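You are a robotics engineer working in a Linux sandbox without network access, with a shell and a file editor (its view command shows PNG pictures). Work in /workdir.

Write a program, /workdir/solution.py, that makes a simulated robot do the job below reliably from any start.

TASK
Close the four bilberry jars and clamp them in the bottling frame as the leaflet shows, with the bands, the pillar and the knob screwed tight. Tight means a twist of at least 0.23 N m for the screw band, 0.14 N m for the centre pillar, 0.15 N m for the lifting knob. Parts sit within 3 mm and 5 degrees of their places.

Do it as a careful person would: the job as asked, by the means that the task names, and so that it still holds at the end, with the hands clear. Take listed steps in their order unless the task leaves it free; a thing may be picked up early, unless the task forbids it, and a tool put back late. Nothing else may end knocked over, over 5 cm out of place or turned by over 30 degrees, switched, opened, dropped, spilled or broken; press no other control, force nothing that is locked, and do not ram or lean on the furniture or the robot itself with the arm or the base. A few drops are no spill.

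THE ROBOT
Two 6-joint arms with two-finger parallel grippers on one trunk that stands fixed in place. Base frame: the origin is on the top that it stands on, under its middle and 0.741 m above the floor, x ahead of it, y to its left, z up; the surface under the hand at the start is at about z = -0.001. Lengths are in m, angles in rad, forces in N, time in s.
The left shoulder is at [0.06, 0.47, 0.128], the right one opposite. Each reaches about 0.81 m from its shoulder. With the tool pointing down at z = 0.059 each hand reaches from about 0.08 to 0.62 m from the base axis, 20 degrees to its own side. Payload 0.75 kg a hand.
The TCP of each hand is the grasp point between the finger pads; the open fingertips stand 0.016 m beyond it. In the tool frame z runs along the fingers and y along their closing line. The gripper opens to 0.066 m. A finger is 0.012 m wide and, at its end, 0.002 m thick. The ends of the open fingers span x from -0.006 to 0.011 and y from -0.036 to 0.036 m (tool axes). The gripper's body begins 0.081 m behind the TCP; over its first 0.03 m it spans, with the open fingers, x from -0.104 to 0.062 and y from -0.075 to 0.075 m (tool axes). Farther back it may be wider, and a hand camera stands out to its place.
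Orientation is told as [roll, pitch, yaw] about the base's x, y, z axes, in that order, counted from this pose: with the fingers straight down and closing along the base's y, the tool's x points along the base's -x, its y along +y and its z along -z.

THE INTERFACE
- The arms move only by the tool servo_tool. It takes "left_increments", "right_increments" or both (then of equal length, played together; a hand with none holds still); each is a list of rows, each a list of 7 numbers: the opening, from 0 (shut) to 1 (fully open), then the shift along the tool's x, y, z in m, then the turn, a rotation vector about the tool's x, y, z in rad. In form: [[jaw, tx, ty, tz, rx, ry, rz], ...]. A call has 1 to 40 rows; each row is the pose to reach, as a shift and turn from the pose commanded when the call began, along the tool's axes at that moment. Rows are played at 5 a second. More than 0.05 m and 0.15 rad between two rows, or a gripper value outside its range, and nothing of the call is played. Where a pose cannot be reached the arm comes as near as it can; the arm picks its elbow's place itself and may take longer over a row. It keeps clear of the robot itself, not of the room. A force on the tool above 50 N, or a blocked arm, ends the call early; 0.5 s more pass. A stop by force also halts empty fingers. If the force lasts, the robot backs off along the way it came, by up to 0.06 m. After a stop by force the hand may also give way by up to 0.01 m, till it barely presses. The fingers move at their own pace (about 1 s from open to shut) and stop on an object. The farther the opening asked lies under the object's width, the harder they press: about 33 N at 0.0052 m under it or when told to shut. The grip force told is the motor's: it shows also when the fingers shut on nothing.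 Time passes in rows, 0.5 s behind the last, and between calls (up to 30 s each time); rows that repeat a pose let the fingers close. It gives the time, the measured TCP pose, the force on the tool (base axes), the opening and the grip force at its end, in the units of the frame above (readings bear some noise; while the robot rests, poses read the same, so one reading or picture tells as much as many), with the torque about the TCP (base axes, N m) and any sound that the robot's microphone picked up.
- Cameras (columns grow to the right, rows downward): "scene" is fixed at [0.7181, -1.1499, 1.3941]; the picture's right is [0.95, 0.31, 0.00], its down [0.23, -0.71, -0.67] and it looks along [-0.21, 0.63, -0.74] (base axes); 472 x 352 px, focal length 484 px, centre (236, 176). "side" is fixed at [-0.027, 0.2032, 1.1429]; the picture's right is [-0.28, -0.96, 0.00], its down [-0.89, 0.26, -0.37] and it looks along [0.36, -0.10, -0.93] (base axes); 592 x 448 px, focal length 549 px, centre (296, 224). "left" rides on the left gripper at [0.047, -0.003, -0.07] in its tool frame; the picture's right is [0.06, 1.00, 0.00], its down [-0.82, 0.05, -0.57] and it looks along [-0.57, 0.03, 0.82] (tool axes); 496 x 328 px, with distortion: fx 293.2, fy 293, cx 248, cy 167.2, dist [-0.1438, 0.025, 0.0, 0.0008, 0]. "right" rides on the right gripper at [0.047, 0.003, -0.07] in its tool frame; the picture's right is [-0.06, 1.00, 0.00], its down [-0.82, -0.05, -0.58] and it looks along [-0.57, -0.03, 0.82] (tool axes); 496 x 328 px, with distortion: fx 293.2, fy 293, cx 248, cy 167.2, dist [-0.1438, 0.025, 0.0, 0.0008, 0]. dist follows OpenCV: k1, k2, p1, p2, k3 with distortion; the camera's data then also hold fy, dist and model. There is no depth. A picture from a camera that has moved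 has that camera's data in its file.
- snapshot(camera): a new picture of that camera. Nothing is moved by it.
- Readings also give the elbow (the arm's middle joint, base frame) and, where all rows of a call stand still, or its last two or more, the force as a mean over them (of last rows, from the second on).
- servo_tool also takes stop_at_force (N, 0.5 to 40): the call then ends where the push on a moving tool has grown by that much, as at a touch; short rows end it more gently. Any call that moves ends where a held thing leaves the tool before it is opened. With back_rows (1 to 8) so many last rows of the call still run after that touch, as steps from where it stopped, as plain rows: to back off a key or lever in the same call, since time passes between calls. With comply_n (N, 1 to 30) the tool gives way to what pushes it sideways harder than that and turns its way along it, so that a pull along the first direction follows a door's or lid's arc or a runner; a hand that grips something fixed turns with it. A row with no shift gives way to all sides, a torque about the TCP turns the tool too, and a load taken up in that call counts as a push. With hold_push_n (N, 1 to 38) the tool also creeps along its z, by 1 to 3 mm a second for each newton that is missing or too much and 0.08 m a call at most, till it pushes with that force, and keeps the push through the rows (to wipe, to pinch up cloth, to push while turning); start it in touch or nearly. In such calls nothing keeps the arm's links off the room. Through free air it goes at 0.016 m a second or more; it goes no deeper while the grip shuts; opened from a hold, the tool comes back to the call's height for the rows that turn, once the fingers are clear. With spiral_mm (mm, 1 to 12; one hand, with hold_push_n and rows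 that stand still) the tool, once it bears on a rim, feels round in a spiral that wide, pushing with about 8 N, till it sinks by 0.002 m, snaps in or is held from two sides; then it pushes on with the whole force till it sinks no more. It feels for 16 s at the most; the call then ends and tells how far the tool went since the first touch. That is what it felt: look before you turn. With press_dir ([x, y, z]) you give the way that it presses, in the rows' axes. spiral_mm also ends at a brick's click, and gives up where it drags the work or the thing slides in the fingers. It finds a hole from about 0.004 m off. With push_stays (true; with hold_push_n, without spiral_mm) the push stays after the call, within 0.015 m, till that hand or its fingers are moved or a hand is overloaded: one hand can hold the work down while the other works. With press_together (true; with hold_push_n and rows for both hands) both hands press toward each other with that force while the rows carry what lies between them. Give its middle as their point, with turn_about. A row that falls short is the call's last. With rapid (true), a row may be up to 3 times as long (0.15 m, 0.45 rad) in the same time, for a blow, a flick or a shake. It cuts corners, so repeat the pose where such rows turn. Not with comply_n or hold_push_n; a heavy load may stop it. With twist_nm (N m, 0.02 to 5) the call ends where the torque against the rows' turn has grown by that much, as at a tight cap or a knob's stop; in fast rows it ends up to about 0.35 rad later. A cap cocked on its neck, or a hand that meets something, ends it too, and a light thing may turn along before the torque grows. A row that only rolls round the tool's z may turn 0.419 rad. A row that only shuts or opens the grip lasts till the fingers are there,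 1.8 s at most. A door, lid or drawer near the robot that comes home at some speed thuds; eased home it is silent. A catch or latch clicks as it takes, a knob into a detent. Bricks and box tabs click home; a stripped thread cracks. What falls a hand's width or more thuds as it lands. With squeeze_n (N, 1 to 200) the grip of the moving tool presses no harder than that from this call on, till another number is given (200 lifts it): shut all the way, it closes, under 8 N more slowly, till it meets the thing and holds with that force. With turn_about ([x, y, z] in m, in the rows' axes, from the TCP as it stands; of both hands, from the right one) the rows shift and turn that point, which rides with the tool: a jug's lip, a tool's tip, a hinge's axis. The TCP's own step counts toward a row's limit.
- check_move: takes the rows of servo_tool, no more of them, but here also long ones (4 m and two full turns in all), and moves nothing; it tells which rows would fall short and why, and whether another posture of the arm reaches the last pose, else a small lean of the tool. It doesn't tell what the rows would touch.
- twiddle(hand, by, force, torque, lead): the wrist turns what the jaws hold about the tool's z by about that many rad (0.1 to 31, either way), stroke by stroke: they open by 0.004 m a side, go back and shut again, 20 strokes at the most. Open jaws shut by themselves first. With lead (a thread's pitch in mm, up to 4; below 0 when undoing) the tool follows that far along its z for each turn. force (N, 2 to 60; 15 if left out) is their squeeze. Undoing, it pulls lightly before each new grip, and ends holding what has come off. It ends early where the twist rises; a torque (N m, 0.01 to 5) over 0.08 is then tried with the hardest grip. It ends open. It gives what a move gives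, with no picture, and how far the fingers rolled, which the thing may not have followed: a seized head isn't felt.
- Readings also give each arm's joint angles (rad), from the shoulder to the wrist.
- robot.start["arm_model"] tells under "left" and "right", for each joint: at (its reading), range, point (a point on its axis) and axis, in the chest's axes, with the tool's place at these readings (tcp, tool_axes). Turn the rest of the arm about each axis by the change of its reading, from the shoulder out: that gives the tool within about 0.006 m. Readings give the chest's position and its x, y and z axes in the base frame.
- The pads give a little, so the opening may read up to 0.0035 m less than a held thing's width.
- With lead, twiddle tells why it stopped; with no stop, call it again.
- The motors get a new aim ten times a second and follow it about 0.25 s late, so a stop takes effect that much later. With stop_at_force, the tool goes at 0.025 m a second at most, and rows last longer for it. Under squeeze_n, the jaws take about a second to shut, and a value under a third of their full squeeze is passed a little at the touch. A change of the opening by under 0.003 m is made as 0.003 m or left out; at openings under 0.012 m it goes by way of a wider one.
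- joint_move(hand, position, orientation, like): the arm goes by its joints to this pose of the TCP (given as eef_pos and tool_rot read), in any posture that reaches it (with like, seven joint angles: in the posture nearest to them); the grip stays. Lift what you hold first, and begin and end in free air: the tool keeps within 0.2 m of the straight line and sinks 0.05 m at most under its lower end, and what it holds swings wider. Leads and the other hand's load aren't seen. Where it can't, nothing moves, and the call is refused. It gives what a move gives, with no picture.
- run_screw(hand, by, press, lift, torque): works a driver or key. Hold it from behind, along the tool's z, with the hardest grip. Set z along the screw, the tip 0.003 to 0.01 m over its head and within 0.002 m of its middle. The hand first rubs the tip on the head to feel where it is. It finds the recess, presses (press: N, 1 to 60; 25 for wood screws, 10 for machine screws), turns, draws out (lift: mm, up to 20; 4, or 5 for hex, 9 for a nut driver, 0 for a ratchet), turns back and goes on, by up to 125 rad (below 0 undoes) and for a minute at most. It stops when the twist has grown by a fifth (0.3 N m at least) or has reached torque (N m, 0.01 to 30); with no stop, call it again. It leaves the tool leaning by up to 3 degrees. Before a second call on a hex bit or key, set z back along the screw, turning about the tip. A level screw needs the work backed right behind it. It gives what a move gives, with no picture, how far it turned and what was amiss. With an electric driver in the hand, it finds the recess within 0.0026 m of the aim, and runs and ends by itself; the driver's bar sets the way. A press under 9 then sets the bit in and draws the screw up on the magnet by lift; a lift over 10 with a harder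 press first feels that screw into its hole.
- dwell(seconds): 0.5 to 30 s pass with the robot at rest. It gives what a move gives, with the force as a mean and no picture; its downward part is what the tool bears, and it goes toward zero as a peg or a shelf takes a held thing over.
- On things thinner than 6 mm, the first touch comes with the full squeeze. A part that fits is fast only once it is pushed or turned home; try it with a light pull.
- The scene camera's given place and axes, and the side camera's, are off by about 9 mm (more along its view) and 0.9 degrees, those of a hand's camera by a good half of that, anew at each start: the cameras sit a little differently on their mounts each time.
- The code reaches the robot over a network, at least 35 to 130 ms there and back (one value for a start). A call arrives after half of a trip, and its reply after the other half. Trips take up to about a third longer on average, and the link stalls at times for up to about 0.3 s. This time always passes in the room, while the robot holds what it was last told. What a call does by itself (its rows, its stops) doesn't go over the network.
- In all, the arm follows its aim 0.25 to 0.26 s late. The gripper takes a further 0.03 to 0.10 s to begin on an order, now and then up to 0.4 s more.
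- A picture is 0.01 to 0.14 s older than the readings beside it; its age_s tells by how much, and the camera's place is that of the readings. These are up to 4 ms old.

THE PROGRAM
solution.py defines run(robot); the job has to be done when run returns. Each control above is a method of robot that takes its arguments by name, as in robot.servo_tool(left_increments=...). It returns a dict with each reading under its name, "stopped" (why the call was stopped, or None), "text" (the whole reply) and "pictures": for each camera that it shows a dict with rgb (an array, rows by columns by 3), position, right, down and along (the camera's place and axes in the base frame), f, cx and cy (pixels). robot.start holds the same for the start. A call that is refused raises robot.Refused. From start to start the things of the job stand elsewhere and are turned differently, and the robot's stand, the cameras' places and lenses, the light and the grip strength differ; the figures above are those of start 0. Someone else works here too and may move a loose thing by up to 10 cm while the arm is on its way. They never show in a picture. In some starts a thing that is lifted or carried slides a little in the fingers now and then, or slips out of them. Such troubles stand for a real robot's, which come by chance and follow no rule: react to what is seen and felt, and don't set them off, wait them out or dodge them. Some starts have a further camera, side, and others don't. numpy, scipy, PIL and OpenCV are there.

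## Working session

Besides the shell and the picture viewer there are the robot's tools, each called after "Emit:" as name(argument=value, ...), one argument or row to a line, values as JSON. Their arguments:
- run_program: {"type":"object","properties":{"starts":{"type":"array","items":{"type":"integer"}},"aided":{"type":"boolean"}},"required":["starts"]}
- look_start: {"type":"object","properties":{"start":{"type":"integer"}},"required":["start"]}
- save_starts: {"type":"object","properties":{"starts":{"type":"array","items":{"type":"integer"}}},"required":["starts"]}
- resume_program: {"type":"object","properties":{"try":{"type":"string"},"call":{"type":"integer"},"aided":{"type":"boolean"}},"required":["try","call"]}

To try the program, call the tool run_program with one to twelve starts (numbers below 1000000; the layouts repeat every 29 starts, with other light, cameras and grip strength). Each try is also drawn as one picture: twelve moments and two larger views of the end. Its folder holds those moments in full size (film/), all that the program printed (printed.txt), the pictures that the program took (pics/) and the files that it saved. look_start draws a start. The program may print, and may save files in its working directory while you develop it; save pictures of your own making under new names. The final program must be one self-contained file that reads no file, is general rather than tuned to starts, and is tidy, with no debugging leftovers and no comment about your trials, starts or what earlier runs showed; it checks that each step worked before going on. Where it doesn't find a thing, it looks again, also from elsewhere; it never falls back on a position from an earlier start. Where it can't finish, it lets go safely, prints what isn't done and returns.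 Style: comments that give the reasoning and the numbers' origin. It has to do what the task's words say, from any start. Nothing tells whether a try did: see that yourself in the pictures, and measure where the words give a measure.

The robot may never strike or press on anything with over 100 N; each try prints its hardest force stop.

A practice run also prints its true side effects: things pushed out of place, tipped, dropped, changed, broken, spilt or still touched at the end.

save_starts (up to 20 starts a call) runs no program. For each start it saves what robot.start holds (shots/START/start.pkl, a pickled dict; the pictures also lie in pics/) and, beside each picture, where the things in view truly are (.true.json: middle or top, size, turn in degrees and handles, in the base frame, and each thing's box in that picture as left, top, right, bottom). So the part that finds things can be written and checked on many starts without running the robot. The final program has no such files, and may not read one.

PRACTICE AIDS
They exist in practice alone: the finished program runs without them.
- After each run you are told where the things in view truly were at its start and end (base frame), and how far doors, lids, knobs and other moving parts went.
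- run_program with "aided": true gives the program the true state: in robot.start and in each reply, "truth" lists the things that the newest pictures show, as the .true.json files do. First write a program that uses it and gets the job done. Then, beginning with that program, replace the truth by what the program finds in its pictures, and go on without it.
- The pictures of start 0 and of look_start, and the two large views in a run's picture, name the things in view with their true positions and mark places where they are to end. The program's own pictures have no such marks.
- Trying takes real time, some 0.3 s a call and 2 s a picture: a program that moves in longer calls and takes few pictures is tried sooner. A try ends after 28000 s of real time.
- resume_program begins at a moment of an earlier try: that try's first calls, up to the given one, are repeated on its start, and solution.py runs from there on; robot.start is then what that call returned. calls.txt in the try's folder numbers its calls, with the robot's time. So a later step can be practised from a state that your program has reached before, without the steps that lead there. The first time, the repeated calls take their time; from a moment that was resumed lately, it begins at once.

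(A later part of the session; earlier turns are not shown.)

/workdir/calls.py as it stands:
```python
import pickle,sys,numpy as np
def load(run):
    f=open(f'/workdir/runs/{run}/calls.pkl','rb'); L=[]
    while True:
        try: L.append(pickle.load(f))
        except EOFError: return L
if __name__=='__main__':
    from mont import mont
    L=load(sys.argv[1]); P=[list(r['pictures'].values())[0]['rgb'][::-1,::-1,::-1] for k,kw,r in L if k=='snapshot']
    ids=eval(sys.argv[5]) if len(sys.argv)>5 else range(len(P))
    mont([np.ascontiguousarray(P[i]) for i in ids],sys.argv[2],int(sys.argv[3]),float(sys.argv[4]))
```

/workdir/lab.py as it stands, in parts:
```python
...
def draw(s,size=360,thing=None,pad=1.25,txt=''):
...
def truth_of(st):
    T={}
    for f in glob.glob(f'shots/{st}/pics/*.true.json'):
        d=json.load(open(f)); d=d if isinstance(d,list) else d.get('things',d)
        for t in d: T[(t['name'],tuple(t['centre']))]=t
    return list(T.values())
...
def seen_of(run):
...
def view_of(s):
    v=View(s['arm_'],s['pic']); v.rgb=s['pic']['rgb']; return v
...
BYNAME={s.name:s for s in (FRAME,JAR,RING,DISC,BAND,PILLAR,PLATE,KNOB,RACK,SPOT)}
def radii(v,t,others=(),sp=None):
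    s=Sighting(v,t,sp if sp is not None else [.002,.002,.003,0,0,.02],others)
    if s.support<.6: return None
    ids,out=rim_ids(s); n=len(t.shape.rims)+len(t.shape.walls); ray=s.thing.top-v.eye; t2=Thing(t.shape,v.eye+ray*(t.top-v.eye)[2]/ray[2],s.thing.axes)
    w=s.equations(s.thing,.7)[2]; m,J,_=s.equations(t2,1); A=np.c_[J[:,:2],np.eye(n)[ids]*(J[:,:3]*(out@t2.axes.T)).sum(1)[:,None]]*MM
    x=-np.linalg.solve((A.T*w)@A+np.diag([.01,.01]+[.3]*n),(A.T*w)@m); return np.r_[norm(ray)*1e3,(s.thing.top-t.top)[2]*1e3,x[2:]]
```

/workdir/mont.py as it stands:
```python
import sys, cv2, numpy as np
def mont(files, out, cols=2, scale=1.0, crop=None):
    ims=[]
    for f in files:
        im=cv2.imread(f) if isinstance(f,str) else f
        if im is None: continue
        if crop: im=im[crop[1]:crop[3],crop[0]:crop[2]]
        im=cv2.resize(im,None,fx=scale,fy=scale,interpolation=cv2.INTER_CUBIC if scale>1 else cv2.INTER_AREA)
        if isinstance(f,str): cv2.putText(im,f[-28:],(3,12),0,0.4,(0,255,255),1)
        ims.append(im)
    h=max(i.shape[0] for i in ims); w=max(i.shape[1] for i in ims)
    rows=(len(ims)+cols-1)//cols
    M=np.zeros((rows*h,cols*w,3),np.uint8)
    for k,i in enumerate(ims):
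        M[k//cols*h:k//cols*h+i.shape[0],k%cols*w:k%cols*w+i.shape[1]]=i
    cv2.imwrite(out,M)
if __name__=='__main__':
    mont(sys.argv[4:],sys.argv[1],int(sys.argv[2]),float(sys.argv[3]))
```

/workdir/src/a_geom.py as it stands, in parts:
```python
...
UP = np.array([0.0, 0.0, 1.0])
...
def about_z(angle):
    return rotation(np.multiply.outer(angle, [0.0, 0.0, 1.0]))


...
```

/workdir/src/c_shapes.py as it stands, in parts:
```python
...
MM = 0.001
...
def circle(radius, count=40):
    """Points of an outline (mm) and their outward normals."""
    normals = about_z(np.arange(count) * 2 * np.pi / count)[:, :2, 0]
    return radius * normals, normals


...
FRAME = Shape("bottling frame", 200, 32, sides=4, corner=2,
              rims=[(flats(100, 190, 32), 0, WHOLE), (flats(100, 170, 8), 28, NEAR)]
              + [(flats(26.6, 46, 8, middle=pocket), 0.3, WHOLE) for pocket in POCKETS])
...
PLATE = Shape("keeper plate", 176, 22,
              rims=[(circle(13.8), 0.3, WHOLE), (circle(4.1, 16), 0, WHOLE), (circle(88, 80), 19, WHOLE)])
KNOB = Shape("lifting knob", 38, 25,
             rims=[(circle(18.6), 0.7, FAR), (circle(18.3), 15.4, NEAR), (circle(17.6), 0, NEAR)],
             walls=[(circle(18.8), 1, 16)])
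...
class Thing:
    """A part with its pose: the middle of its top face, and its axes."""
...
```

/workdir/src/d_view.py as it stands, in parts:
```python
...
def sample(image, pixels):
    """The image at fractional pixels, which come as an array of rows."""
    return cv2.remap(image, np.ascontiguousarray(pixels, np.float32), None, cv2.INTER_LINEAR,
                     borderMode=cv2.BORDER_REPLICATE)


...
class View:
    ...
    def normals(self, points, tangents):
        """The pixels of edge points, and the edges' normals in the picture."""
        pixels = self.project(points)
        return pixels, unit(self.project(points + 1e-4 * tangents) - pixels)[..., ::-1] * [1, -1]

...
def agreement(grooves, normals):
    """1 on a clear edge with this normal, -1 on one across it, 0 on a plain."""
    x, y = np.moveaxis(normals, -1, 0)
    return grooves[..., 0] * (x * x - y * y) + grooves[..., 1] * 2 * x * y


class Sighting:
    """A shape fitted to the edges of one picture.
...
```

View /tmp/f.jpg

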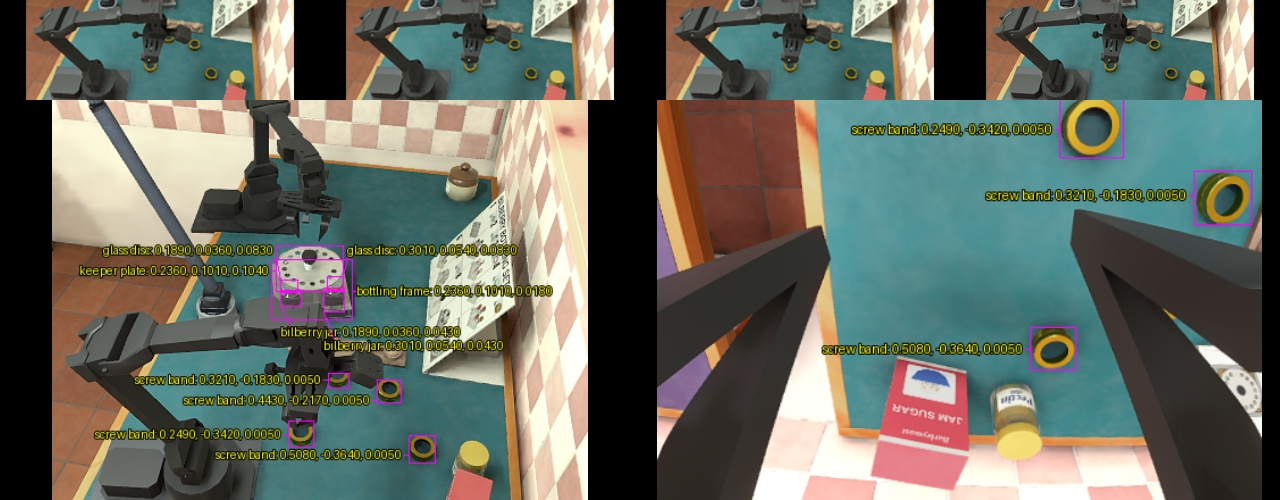

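View /tmp/m.jpg

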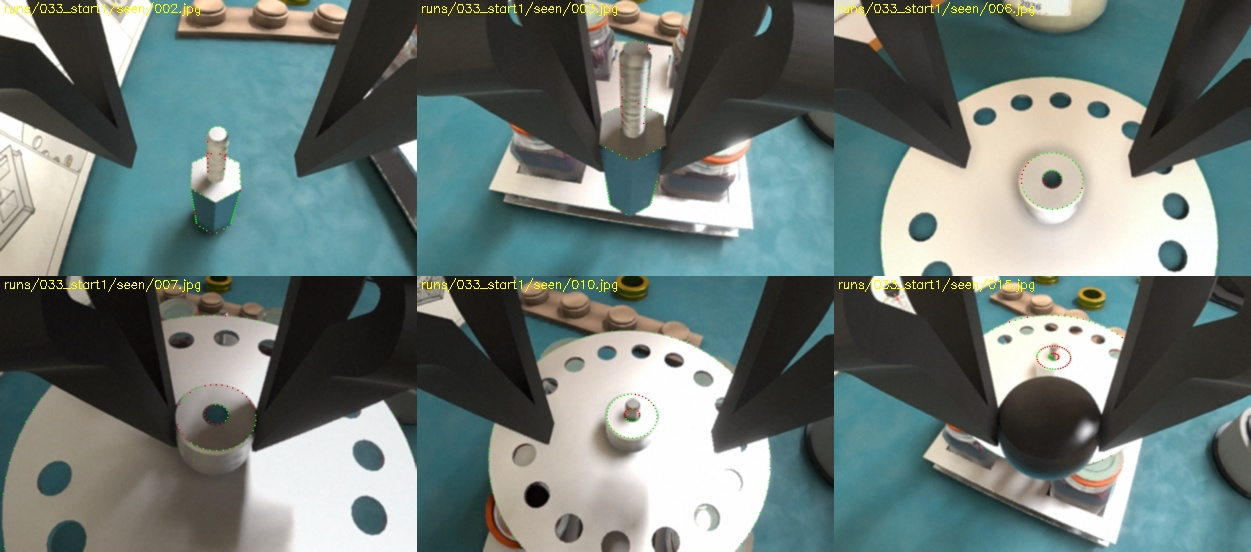

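```bash
cd /workdir && cat > /tmp/a.py <<'E'
from lab import *
print(sorted({(t['name'],t['tilt']) for st in range(40) for t in truth_of(st)}))
S=seen_of('033_start1'); tb=-.005; ims=[]
for s in S:
    sh=BYNAME[s['shape']]
    if sh is FRAME or s['support']<.5: continue
    v=view_of(s); z=s['gtop'][2] if s['txt']=='held' else tb+sh.height if s['txt']=='take' else tb+.12
    t=Thing(sh,[*s['top'][:2],z],s['axes']); print(s['i'],s['txt'],sh.name,radii(v,t))
    if sh is KNOB or s['i'] in(2,3): ims.append(draw(Sighting(v,t,[.002,.002,.0003,0,0,.02]),250))
    if sh is PLATE and s['txt'] in('take','set'):
        yaw=[q for q in s['truth'] if q['name']==sh.name][0]['yaw']; best=[]
        for R in np.arange(64,76,.5):
            for r in np.arange(4,7,.5):
                for ph in np.arange(0,22.5,.5):
                    c=about_z(np.radians(yaw+ph+22.5*np.arange(16)))[:,:,0]*R; o,n=circle(r,12); P=s['top']+(c[:,None]+np.c_[o,np.full(12,-19)])*MM
                    px,nn=v.normals(P,np.cross(UP,np.pad(n,[(0,0),(0,1)]))); best.append((agreement(sample(v.grooves,px),nn).mean(),R,r,ph))
        print('   holes',np.array(max(best)))
mont(ims,'/tmp/m.jpg',5)
for run in sorted(os.listdir('runs')):
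    try: K=[t for k,kw,r in load(run) for t in r.get('truth') or [] if 'knob' in t['name'] or 'pillar' in t['name']]
    except Exception: continue
    if K: print(run,{t['name']:t['size'] for t in K})
E
python3 - < /tmp/a.py
```

```text
[('bilberry jar', 0), ('bottling frame', 0), ('glass disc', 0), ('keeper plate', 0), ('screw band', 0), ('sealing ring', 0)]
1 take centre pillar [170.59   0.08   0.07   0.48  -0.11  -0.09   0.08]
2 take centre pillar [113.33  -0.06   0.07   0.37  -0.16  -0.03   0.17]
3 held centre pillar [85.16 -0.07  0.02  0.04 -0.07 -0.13  0.03]
5 take keeper plate [214.56  -0.22   0.01   0.11  -0.1 ]
   holes [ 0.58 66.    6.5   0.  ]
6 take keeper plate [111.74  -0.53   0.09   0.25  -0.42]
   holes [ 0.24 64.5   6.    1.  ]
7 held keeper plate [85.7  -0.1   0.13  0.26 -0.19]
10 set keeper plate [135.22  -1.71  -0.13   0.32  -1.11]
   holes [ 0.32 66.    6.5   1.  ]
11 take lifting knob [211.28   1.34   0.04   0.18   0.3    0.54]
12 take lifting knob [115.19   0.44  -0.05   0.3    0.21   0.18]
13 held lifting knob None
15 target keeper plate None
```

View /tmp/m.jpg

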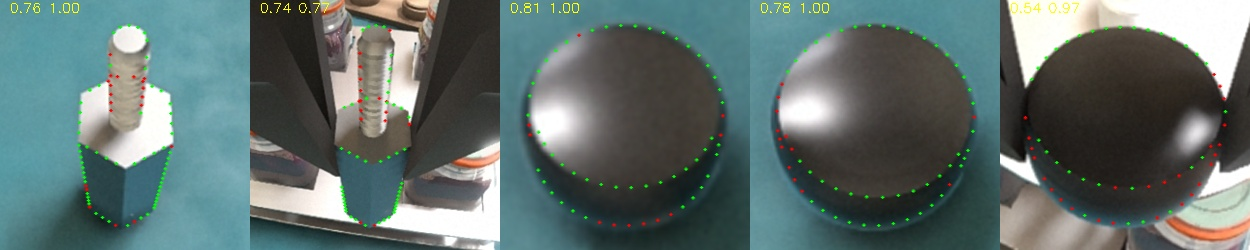

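```bash
cd /workdir && wc -l src/*.py x/*.py && cat src/a_geom.py src/b_arm.py
```

```text
  147 src/a_geom.py
  295 src/b_arm.py
  122 src/c_shapes.py
  174 src/d_view.py
   69 src/e_calib.py
   84 src/f_find.py
  140 src/g_scene.py
  109 src/h_plan.py
  105 src/i_job.py
   82 x/base0.py
   59 x/dev.py
   26 x/e1.py
   29 x/e2.py
   20 x/e3.py
   15 x/e4.py
   18 x/e5.py
   86 x/e6.py
   13 x/r.py
   47 x/vis0.py
 1640 total
"""Closes four bilberry jars and clamps them in the bottling frame.

The leaflet's order is kept: jars, sealing rings, glass discs, screw bands, centre pillar,
keeper plate, lifting knob.

The arms' readings are off by degrees and the fits are about a millimetre wide, so the hand
cameras do the measuring:
  1. Both hands look over the table. Those pictures find the parts and the free room, and
     they calibrate each arm (joint offsets, sag, camera mount) and the table's height.
  2. Each part is looked at again from close by before it is taken, then in the fingers
     together with the frame before it is set in, and once more after it is let go.
Lengths are in m, angles in rad, forces in N.
"""
import itertools
from collections import namedtuple

import cv2
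import numpy as np
from scipy import ndimage
from scipy.optimize import lsq_linear
from scipy.spatial.transform import Rotation


class Trouble(Exception):
    """A step did not work; the message says which and how."""


# ----------------------------------------------------------------------------------------
# Geometry and kinematics
# ----------------------------------------------------------------------------------------

UP = np.array([0.0, 0.0, 1.0])
DOWN = np.diag([-1.0, 1.0, -1.0])  # the tool's axes at roll = pitch = yaw = 0


def rotation(vector):
    return Rotation.from_rotvec(np.reshape(vector, (-1, 3))).as_matrix().reshape(np.shape(vector) + (3,))


def rotation_vector(matrix):
    return Rotation.from_matrix(matrix).as_rotvec()


def about_z(angle):
    return rotation(np.multiply.outer(angle, [0.0, 0.0, 1.0]))


def about_y(angle):
    return rotation(np.multiply.outer(angle, [0.0, 1.0, 0.0]))


def wrap(angle, period=2 * np.pi):
    return (angle + period / 2) % period - period / 2


def norm(vectors):
    return np.linalg.norm(vectors, axis=-1)


def unit(vectors):
    return vectors / np.maximum(norm(vectors), 1e-12)[..., None]


def bearing(vector):
    return np.arctan2(vector[..., 1], vector[..., 0])


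def carried(offset):
    """Turns a shift and turn about one point into the same motion about a point `offset` away."""
    matrix = np.eye(6)
    matrix[:3, 3:] = np.cross(np.eye(3), offset).T
    return matrix


def tool_axes(yaw, lean=0.0):
    """Fingers down, closing line level; with lean > 0 they point ahead, along the yaw."""
    return about_z(yaw) @ about_y(-lean) @ DOWN


def yaw_of(axes):
    return np.arctan2(-axes[0, 1], axes[1, 1])


class Links:
    """One arm's kinematics, in angles of its own that are alike for both arms: waist,
    shoulder (0 upright), elbow (0 straight), forearm roll, wrist pitch, wrist roll."""

    REAL = [0, 1, 3, 4, 5, 6]  # the third of the seven readings belongs to no joint

    def __init__(self, model, chest):
        points = np.array(model["point"])[self.REAL] + chest
        self.shoulder, elbow, wrist = points[1], points[2], points[4]
        upper, fore = elbow - self.shoulder, wrist - elbow
        hand = np.array(model["tcp"]) + chest - wrist
        self.lengths = norm(np.array([upper, fore, hand]))
        axes = np.array(model["axis"])[self.REAL]
        self.signs = np.sign([axes[0, 2], 1, 1, axes[3] @ fore, 1, axes[5] @ hand])
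        # The upper arm is cranked: it is not upright when the shoulder reads zero.
        crank = np.arctan2(upper @ np.cross(axes[1], UP), upper[2]) - model["at"][1]
        self.zero = np.array([0, crank, -crank, 0, 0, 0])
        self.low, self.high = np.sort([self.angles(end) for end in np.transpose(model["range"])], 0)

    def angles(self, readings):
        return np.array(readings)[self.REAL] * self.signs + self.zero

    def chain(self, angles):
        """The elbow, the wrist, the TCP, the tool's axes and the six joints' axes."""
        a = np.moveaxis(np.asarray(angles), -1, 0)
        waist = about_z(a[0])
        fore = waist @ about_y(a[1] + a[2])
        rolled = fore @ about_z(a[3])
        tool = rolled @ about_y(a[4]) @ about_z(a[5])
        elbow = self.shoulder + self.lengths[0] * (waist @ about_y(a[1]))[..., 2]
        wrist = elbow + self.lengths[1] * fore[..., 2]
        tcp = wrist + self.lengths[2] * tool[..., 2]
        axes = [waist[..., 2], waist[..., 1], waist[..., 1], fore[..., 2], rolled[..., 1], tool[..., 2]]
        return elbow, wrist, tcp, tool, np.stack(axes, -2)

    def pose(self, angles):
        return self.chain(angles)[2:4]

    def jacobian(self, angles):
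        """Shift of the TCP and turn of the tool (rows) for each joint (columns)."""
        elbow, wrist, tcp, _, axes = self.chain(angles)
        pivots = np.array([self.shoulder, self.shoulder, elbow, wrist, wrist, wrist])
        return np.vstack([np.cross(axes, tcp - pivots).T, axes.T])

    def levers(self, angles):
        """Gravity's lever at each joint, the weight taken to sit in the gripper's body."""
        elbow, wrist, tcp, _, axes = self.chain(angles)
        pivots = np.array([self.shoulder, self.shoulder, elbow, wrist, wrist, wrist])
        return -np.cross(axes, (wrist + tcp) / 2 - pivots)[:, 2]

    def solve(self, tcp, axes):
        """The elbow-up angles for poses; out of reach, the elbow comes out straight."""
        upper, fore, hand = self.lengths
        wrist = tcp - hand * axes[..., 2] - self.shoulder
        waist = bearing(wrist)
        elbow = np.arccos(np.clip((norm(wrist) ** 2 - upper**2 - fore**2) / (2 * upper * fore), -1, 1))
        shoulder = np.arctan2(norm(wrist[..., :2]), wrist[..., 2]) - np.arctan2(
            fore * np.sin(elbow), upper + fore * np.cos(elbow))
        rest = np.swapaxes(about_z(waist) @ about_y(shoulder + elbow), -1, -2) @ axes
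        return np.stack([waist, shoulder, elbow, np.arctan2(rest[..., 1, 2], rest[..., 0, 2]),
                         np.arccos(np.clip(rest[..., 2, 2], -1, 1)),
                         np.arctan2(rest[..., 2, 1], -rest[..., 2, 0])], -1)


# ----------------------------------------------------------------------------------------
# Moving an arm
# ----------------------------------------------------------------------------------------

OPEN = 0.066  # the gripper's full opening
TIP = 0.016  # the fingertips stand this far beyond the TCP
POST = 0.03  # the radius of the post that stands on the origin
SHOULDER = np.eye(6)[1]
STIFFNESS = 250  # of the shoulder, in N m for each rad


class Lag:
    """How far a joint's command has to lie beyond the angle at which it is to rest.

    Gravity pulls each joint below its command and friction holds it back against the way it
    last went; at the stretched shoulder the two ways lie 0.045 rad (25 mm) apart. The first
    guesses below are this kind of arm's; a Kalman filter for each joint rescales them from
    every free move and keeps a drifting rest, which also takes up a load's weight.
    """

    SAG = np.array([0, -0.057, -0.016, 0, 0, 0])  # rad per m of gravity's lever
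    PLAY = np.array([0.003, 0.009, 0.008, 0.003, 0.006, 0.003])  # half of friction's band
    PLAY_PER_LEVER = np.array([0, 0.026, 0, 0, 0, 0])
    SCATTER = 0.004  # of the place where a joint comes to rest

    def __init__(self):
        self.state = np.tile([0.0, 1.0, 1.0], (6, 1))  # rest, factor of SAG, factor of PLAY
        self.spread = np.tile(np.diag([0.002**2, 0.3**2, 0.4**2]), (6, 1, 1))

    def terms(self, levers, way):
        play = self.PLAY + self.PLAY_PER_LEVER * abs(levers)
        return np.stack([np.ones(6), self.SAG * levers, way * play], 1)

    def expected(self, levers, way):
        return (self.terms(levers, way) * self.state).sum(1)

    def loosen(self, by):
        self.spread[:, 0, 0] += np.square(by)

    def learn(self, levers, way, lag, moved):
        self.loosen((self.SAG != 0) * min(0.0005 + 0.01 * abs(moved).max(), 0.002) + 0.0002)
        terms = self.terms(levers, way)
        for j in np.flatnonzero((abs(way) > 0.99) & (moved * way > 0.002)):
            pull = self.spread[j] @ terms[j]
            gain = pull / (terms[j] @ pull + self.SCATTER**2)
            self.state[j] += gain * np.clip(lag[j] - terms[j] @ self.state[j], -0.015, 0.015)
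            self.spread[j] -= np.outer(gain, pull)


class Arm:
    """One arm. Poses given to it and read from it are true ones, as far as calibrated."""

    def __init__(self, robot, name):
        self.robot, self.name = robot, name
        self.links = Links(robot.start["arm_model"][name], np.array(robot.start["chest position"]))
        self.side = np.sign(self.links.shoulder[1])
        # The joints' offsets (6), the foot's shift and turn (6), the camera's shift and turn (6).
        self.errors = np.zeros(18)
        self.lag, self.way = Lag(), np.zeros(6)
        self.opening, self.squeeze = OPEN, None
        self.read(robot.start)
        self.command = self.read_pose
        self.command_known = False
        picture = robot.start["pictures"][name]
        tcp, axes = self.read_pose
        camera = np.column_stack([picture[axis] for axis in ("right", "down", "along")])
        self.told_mount = axes.T @ (picture["position"] - tcp), rotation(rotation_vector(axes.T @ camera))

    def read(self, reply):
        def value(key):
            return np.array(reply[f"{self.name}_{key}"])

        self.read_pose = value("eef_pos"), Rotation.from_euler("xyz", value("tool_rot")).as_matrix() @ DOWN
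        self.angles = self.links.angles(value("joint angles"))
        self.force, self.moment = value("wrist_force"), value("moment")
        self.width, self.grip = float(value("gripper_width")), float(value("grasp_force"))

    def true_pose(self, angles, read_pose):
        """The pose reading is finer than the angles, so it is corrected, not replaced."""
        (ideal, real), (ideal_axes, real_axes) = self.links.pose([angles, angles + self.errors[:6]])
        shoulder, tilt = self.links.shoulder, rotation(self.errors[9:12])
        return (shoulder + self.errors[6:9] + tilt @ (read_pose[0] + real - ideal - shoulder),
                tilt @ real_axes @ ideal_axes.T @ read_pose[1])

    @property
    def tcp(self):
        return self.true_pose(self.angles, self.read_pose)[0]

    @property
    def axes(self):
        return self.true_pose(self.angles, self.read_pose)[1]

    @property
    def tool(self):
        return Thing(None, self.tcp, self.axes)

    def mount(self):
        """The camera's place and axes in the tool frame."""
        return self.told_mount[0] + self.errors[12:15], rotation(self.errors[15:]) @ self.told_mount[1]

    def bearing_to(self, point):
        return bearing(point[:2] - self.links.shoulder[:2])

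    def angles_for(self, tcp, axes):
        """The readings at which the tool truly has this pose."""
        shoulder, tilt = self.links.shoulder, rotation(self.errors[9:12])
        return self.links.solve(shoulder + (tcp - shoulder - self.errors[6:9]) @ tilt, tilt.T @ axes) - self.errors[:6]

    def reaches(self, tcp, axes):
        """Whether poses lie inside the joints' ranges, with elbow and wrist not quite straight and
        the forearm's axis 7 cm from the post."""
        angles = self.angles_for(tcp, axes)
        inside = ((angles > self.links.low + 0.05) & (angles < self.links.high - 0.05)).all(-1)
        foot, span = self.links.shoulder[:2], (tcp - self.links.lengths[2] * axes[..., 2] - self.links.shoulder)[..., :2]
        clear = norm(foot + np.clip(-span @ foot / norm(span) ** 2, 0, 1)[..., None] * span) > POST + 0.07
        return inside & clear & (angles[..., 2] + min(self.errors[2], 0) > 0.15) & (angles[..., 4] > 0.3)

    def within_reach(self, tcp, axes, elbow=0.3):
        """The place drawn toward the shoulder, as far as it takes to keep the elbow this bent."""
        upper, fore, hand = self.links.lengths
        wrist = tcp - hand * axes[..., 2] - self.links.shoulder - self.errors[6:9]
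        most = np.sqrt(upper**2 + fore**2 + 2 * upper * fore * np.cos(elbow) - wrist[..., 2] ** 2)
        return tcp - unit(wrist * [1, 1, 0]) * np.maximum(norm(wrist[..., :2]) - most, 0)[..., None]

    def polar_pose(self, inward, radius, height, lean=0.0, turn=0.0):
        """A pose told from the shoulder; its angles count toward the other arm."""
        angle = -self.side * inward
        place = self.links.shoulder * [1, 1, 0] + [radius * np.cos(angle), radius * np.sin(angle), height]
        return place, tool_axes(angle - self.side * turn, lean)

    def play(self, poses, **options):
        """Commands raw poses as rows. Returns why the robot stopped early, or None."""
        if self.squeeze:
            options["squeeze_n"] = self.squeeze
        for first in range(0, len(poses), 40):
            part = poses[first:first + 40]
            place, axes = self.command
            rows = [[float(np.clip(self.opening / OPEN, 0, 1)), *(axes.T @ (p - place)).tolist(),
                     *rotation_vector(axes.T @ a).tolist()] for p, a in part]
            reply = self.robot.servo_tool(**{f"{self.name}_increments": rows}, **options)
            self.read(reply)
            stopped = reply["stopped"] or ("out of reach" if "out of reach" in reply["text"] else None)
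            if stopped:
                # After a stop the robot commands about the pose that it has reached.
                self.command, self.command_known = self.read_pose, False
                return stopped
            self.command = part[-1]
        return None

    def follow(self, path, free=True, extra=0.0, **options):
        """Goes through joint readings, each commanded ahead by its lag and by `extra`."""
        begin = before = self.angles
        poses = [self.command]
        for angles in path:
            self.way = np.clip(self.way + (angles - before) / 0.001, -1, 1)
            before = angles
            command = angles + self.lag.expected(self.links.levers(angles), self.way) + extra
            command[2] = max(command[2], 0.08)  # a straight elbow could flip over
            poses += between(poses[-1], self.links.pose(command), 0.048, 0.145)
        stopped = self.play(poses[1:] + poses[-1:], **options)
        if free and not stopped:
            self.lag.learn(self.links.levers(self.angles), self.way, command - self.angles, self.angles - begin)
        return stopped

    def nudge(self, changes, **options):
        """Moves the joints by small changes. Whatever lag or push they have now is kept."""
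        lag = self.links.solve(*self.command) - self.angles
        return self.follow(self.angles + changes, False, lag - self.lag.expected(self.links.levers(self.angles), self.way),
                           **options)

    def motion_at(self, point):
        """How each joint shifts a point of the tool (given in the tool frame) and turns it."""
        return carried(self.axes @ point) @ self.links.jacobian(self.angles + self.errors[:6])

    def creep(self, tcp, axes, point, step=0.002):
        """A short, exact move, which brings `point` of the tool where this pose has it.

        If it can be helped, no joint with much friction turns back, for that would miss by a
        millimetre or two; the wrist makes up for it, at the price of a slight tilt.
        """
        weights = np.array([1, 1, 0.5, 0.012, 0.012, 0.012])
        miss = np.concatenate([tcp + axes @ point - self.tool.at(point), rotation_vector(axes @ self.axes.T)])
        sticky, free = np.array([0, 1, 1, 0, 1, 0]) * self.way, np.array([1e-6, 1, 1, 1, 1, 1])
        onward = lsq_linear(weights[:, None] * self.motion_at(point), weights * miss,
                            (-free * (sticky <= 0), free * (sticky >= 0)), "bvls", 1e-14)
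        change = onward.x if norm(onward.fun) < MM else np.linalg.solve(self.motion_at(point), miss)
        rows = int(norm(miss[:3]) / step) + 1
        return self.nudge(np.arange(1, rows + 1)[:, None] / rows * change)

    @property
    def burden(self):
        """The torque with which the shoulder presses the tool down, beyond its friction of 1.3 N m.
        The readings are the joints' torques, told as a force and a moment at the wrist."""
        wrist, axes = self.links.chain(self.angles)[1::3]
        return max(-axes[1] @ (np.cross(wrist - self.links.shoulder, self.force) + self.moment) - 1.3, 0)

    def poise(self, changes=np.zeros((1, 6)), sinking=False):
        """Commands small changes of the joints, counted from the middle of friction's band, where
        a joint neither pushes nor creeps; a `sinking` shoulder's count from the band's lower end."""
        levers, way, command = self.links.levers(self.angles), SHOULDER * sinking, self.links.solve(*self.command)
        rest = np.where((self.way != 0) | changes.any(0), self.angles + self.lag.expected(levers, 0), command)
        rest[1] = (command + self.lag.expected(levers, way) - self.lag.expected(levers, self.way))[1]
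        rest[1] -= 0 if sinking else self.burden / STIFFNESS
        self.way = way
        return self.play([self.links.pose(rest + change) for change in [*changes, changes[-1]]])

    def sway(self, point, offsets, sinking=False):
        """Moves a point of the tool through level offsets from where it is, by the wrist alone.
        Returns by how much the wrist's joints fell short."""
        wrist = offsets * [1, 1, 0] @ np.linalg.inv(self.motion_at(point)[[0, 1, 5], 3:]).T
        expected = self.angles[3:] + wrist[-1]
        self.poise(np.pad(wrist, [(0, 0), (3, 0)]), sinking)
        return expected - self.angles[3:]

    def stir(self, point, aim, radius, rows, sinking=False):
        """Lets a point of the tool spiral in on `aim`, which shakes the wrist free of its friction."""
        spiral = np.linspace(radius, 0, rows)[:, None] * about_z(np.arange(rows) * 0.6 * np.pi)[..., 0]
        return self.sway(point, aim - self.tool.at(point) + spiral, sinking)

    def centre(self, point, aim, within=0.0005):
        """Brings a point of the tool to where `lower` will take it on to `aim`.

        The joints stick and slip in steps of some 1.5 mm, but a spiral from twice that ends
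        within about 0.5 mm; a worse one is done again.
        """
        for attempt in range(8):
            here, descent = self.tool.at(point), self.motion_at(point)[:3, 1]
            start = aim + descent * (here - aim)[2] / descent[2]
            log('    centre', (here - start)[:2] * 1e3)
            if norm(start - here) < within * (1 + attempt / 8):
                break
            self.lag.state[3:, 0] += 0.3 * self.stir(point, start, 0.0028, 8)

    def lower(self, point, height):
        """Lowers a point of the tool to a height, or till it bears on something with 2 N or more.

        The shoulder alone moves. The other joints rest in their friction, so the way is exact.
        """
        lever = -self.motion_at(point)[2, 1]
        for _ in range(9):
            step = min(self.tool.at(point)[2] - height, 0.009)
            if step < 0.0012 or self.burden > 2 * lever:
                break
            self.poise(np.linspace(0, step / lever, int(step / 0.003) + 2)[:, None] * SHOULDER, True)
            log('    lower', step * 1e3, (self.tool.at(point)[2] - height) * 1e3, self.burden / lever)

    def go(self, poses, **options):
        return self.follow([self.angles_for(*pose) for pose in poses], **options)

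    def line(self, tcp, axes, step=0.02, **options):
        """Goes straight to a pose, by `step` in each fifth of a second."""
        return self.go(between((self.tcp, self.axes), (tcp, axes), step, 0.13), **options)

    def arc(self, start, end):
        """The way between two poses round the shoulder, on which no joint passes its end."""
        places, axes = (np.array(pair) for pair in zip(start, end))
        angles, offsets = self.angles_for(places, axes), places - self.links.shoulder
        polar = np.column_stack([bearing(offsets), norm(offsets[:, :2]), offsets[:, 2]])
        yaws = angles[:, 0] - angles[:, 5]
        tilts = about_z(-yaws) @ axes
        tilting = rotation_vector(tilts[1] @ tilts[0].T)
        length = norm((polar[1] - polar[0]) * [polar[:, 1].max(), 1, 1])
        count = int(max(length / 0.035, (abs(yaws[1] - yaws[0]) + norm(tilting)) / 0.13)) + 1
        poses = []
        for share in np.arange(1, count + 1) / count:
            angle, radius, height = polar[0] + share * (polar[1] - polar[0])
            place = self.links.shoulder + [radius * np.cos(angle), radius * np.sin(angle), height]
            poses.append((place, about_z(yaws[0] + share * (yaws[1] - yaws[0])) @ rotation(share * tilting) @ tilts[0]))
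        return poses

    def fix_command(self):
        """Rows count from the commanded pose, which no reading tells; a joint move sets it."""
        place, axes = self.links.pose(self.angles + self.lag.expected(self.links.levers(self.angles), 0))
        try:
            reply = self.robot.joint_move(hand=self.name, position=place.tolist(),
                                          orientation=Rotation.from_matrix(axes @ DOWN).as_euler("xyz").tolist())
        except self.robot.Refused:
            self.lag.loosen(0.005)
            return
        self.read(reply)
        self.command_known = not reply["stopped"]
        self.command = (place, axes) if self.command_known else self.read_pose

    def set_fingers(self, opening, squeeze=None):
        self.opening, self.squeeze = opening, squeeze or self.squeeze
        self.play([self.command] * 2)


def between(start, end, step, turn):
    """Evenly spaced poses after `start` up to `end`, no farther apart than step and turn."""
    shift, turning = end[0] - start[0], rotation_vector(start[1].T @ end[1])
    count = int(max(norm(shift) / step, norm(turning) / turn)) + 1
    return [(start[0] + s * shift, start[1] @ rotation(s * turning)) for s in np.arange(1, count + 1) / count]
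```

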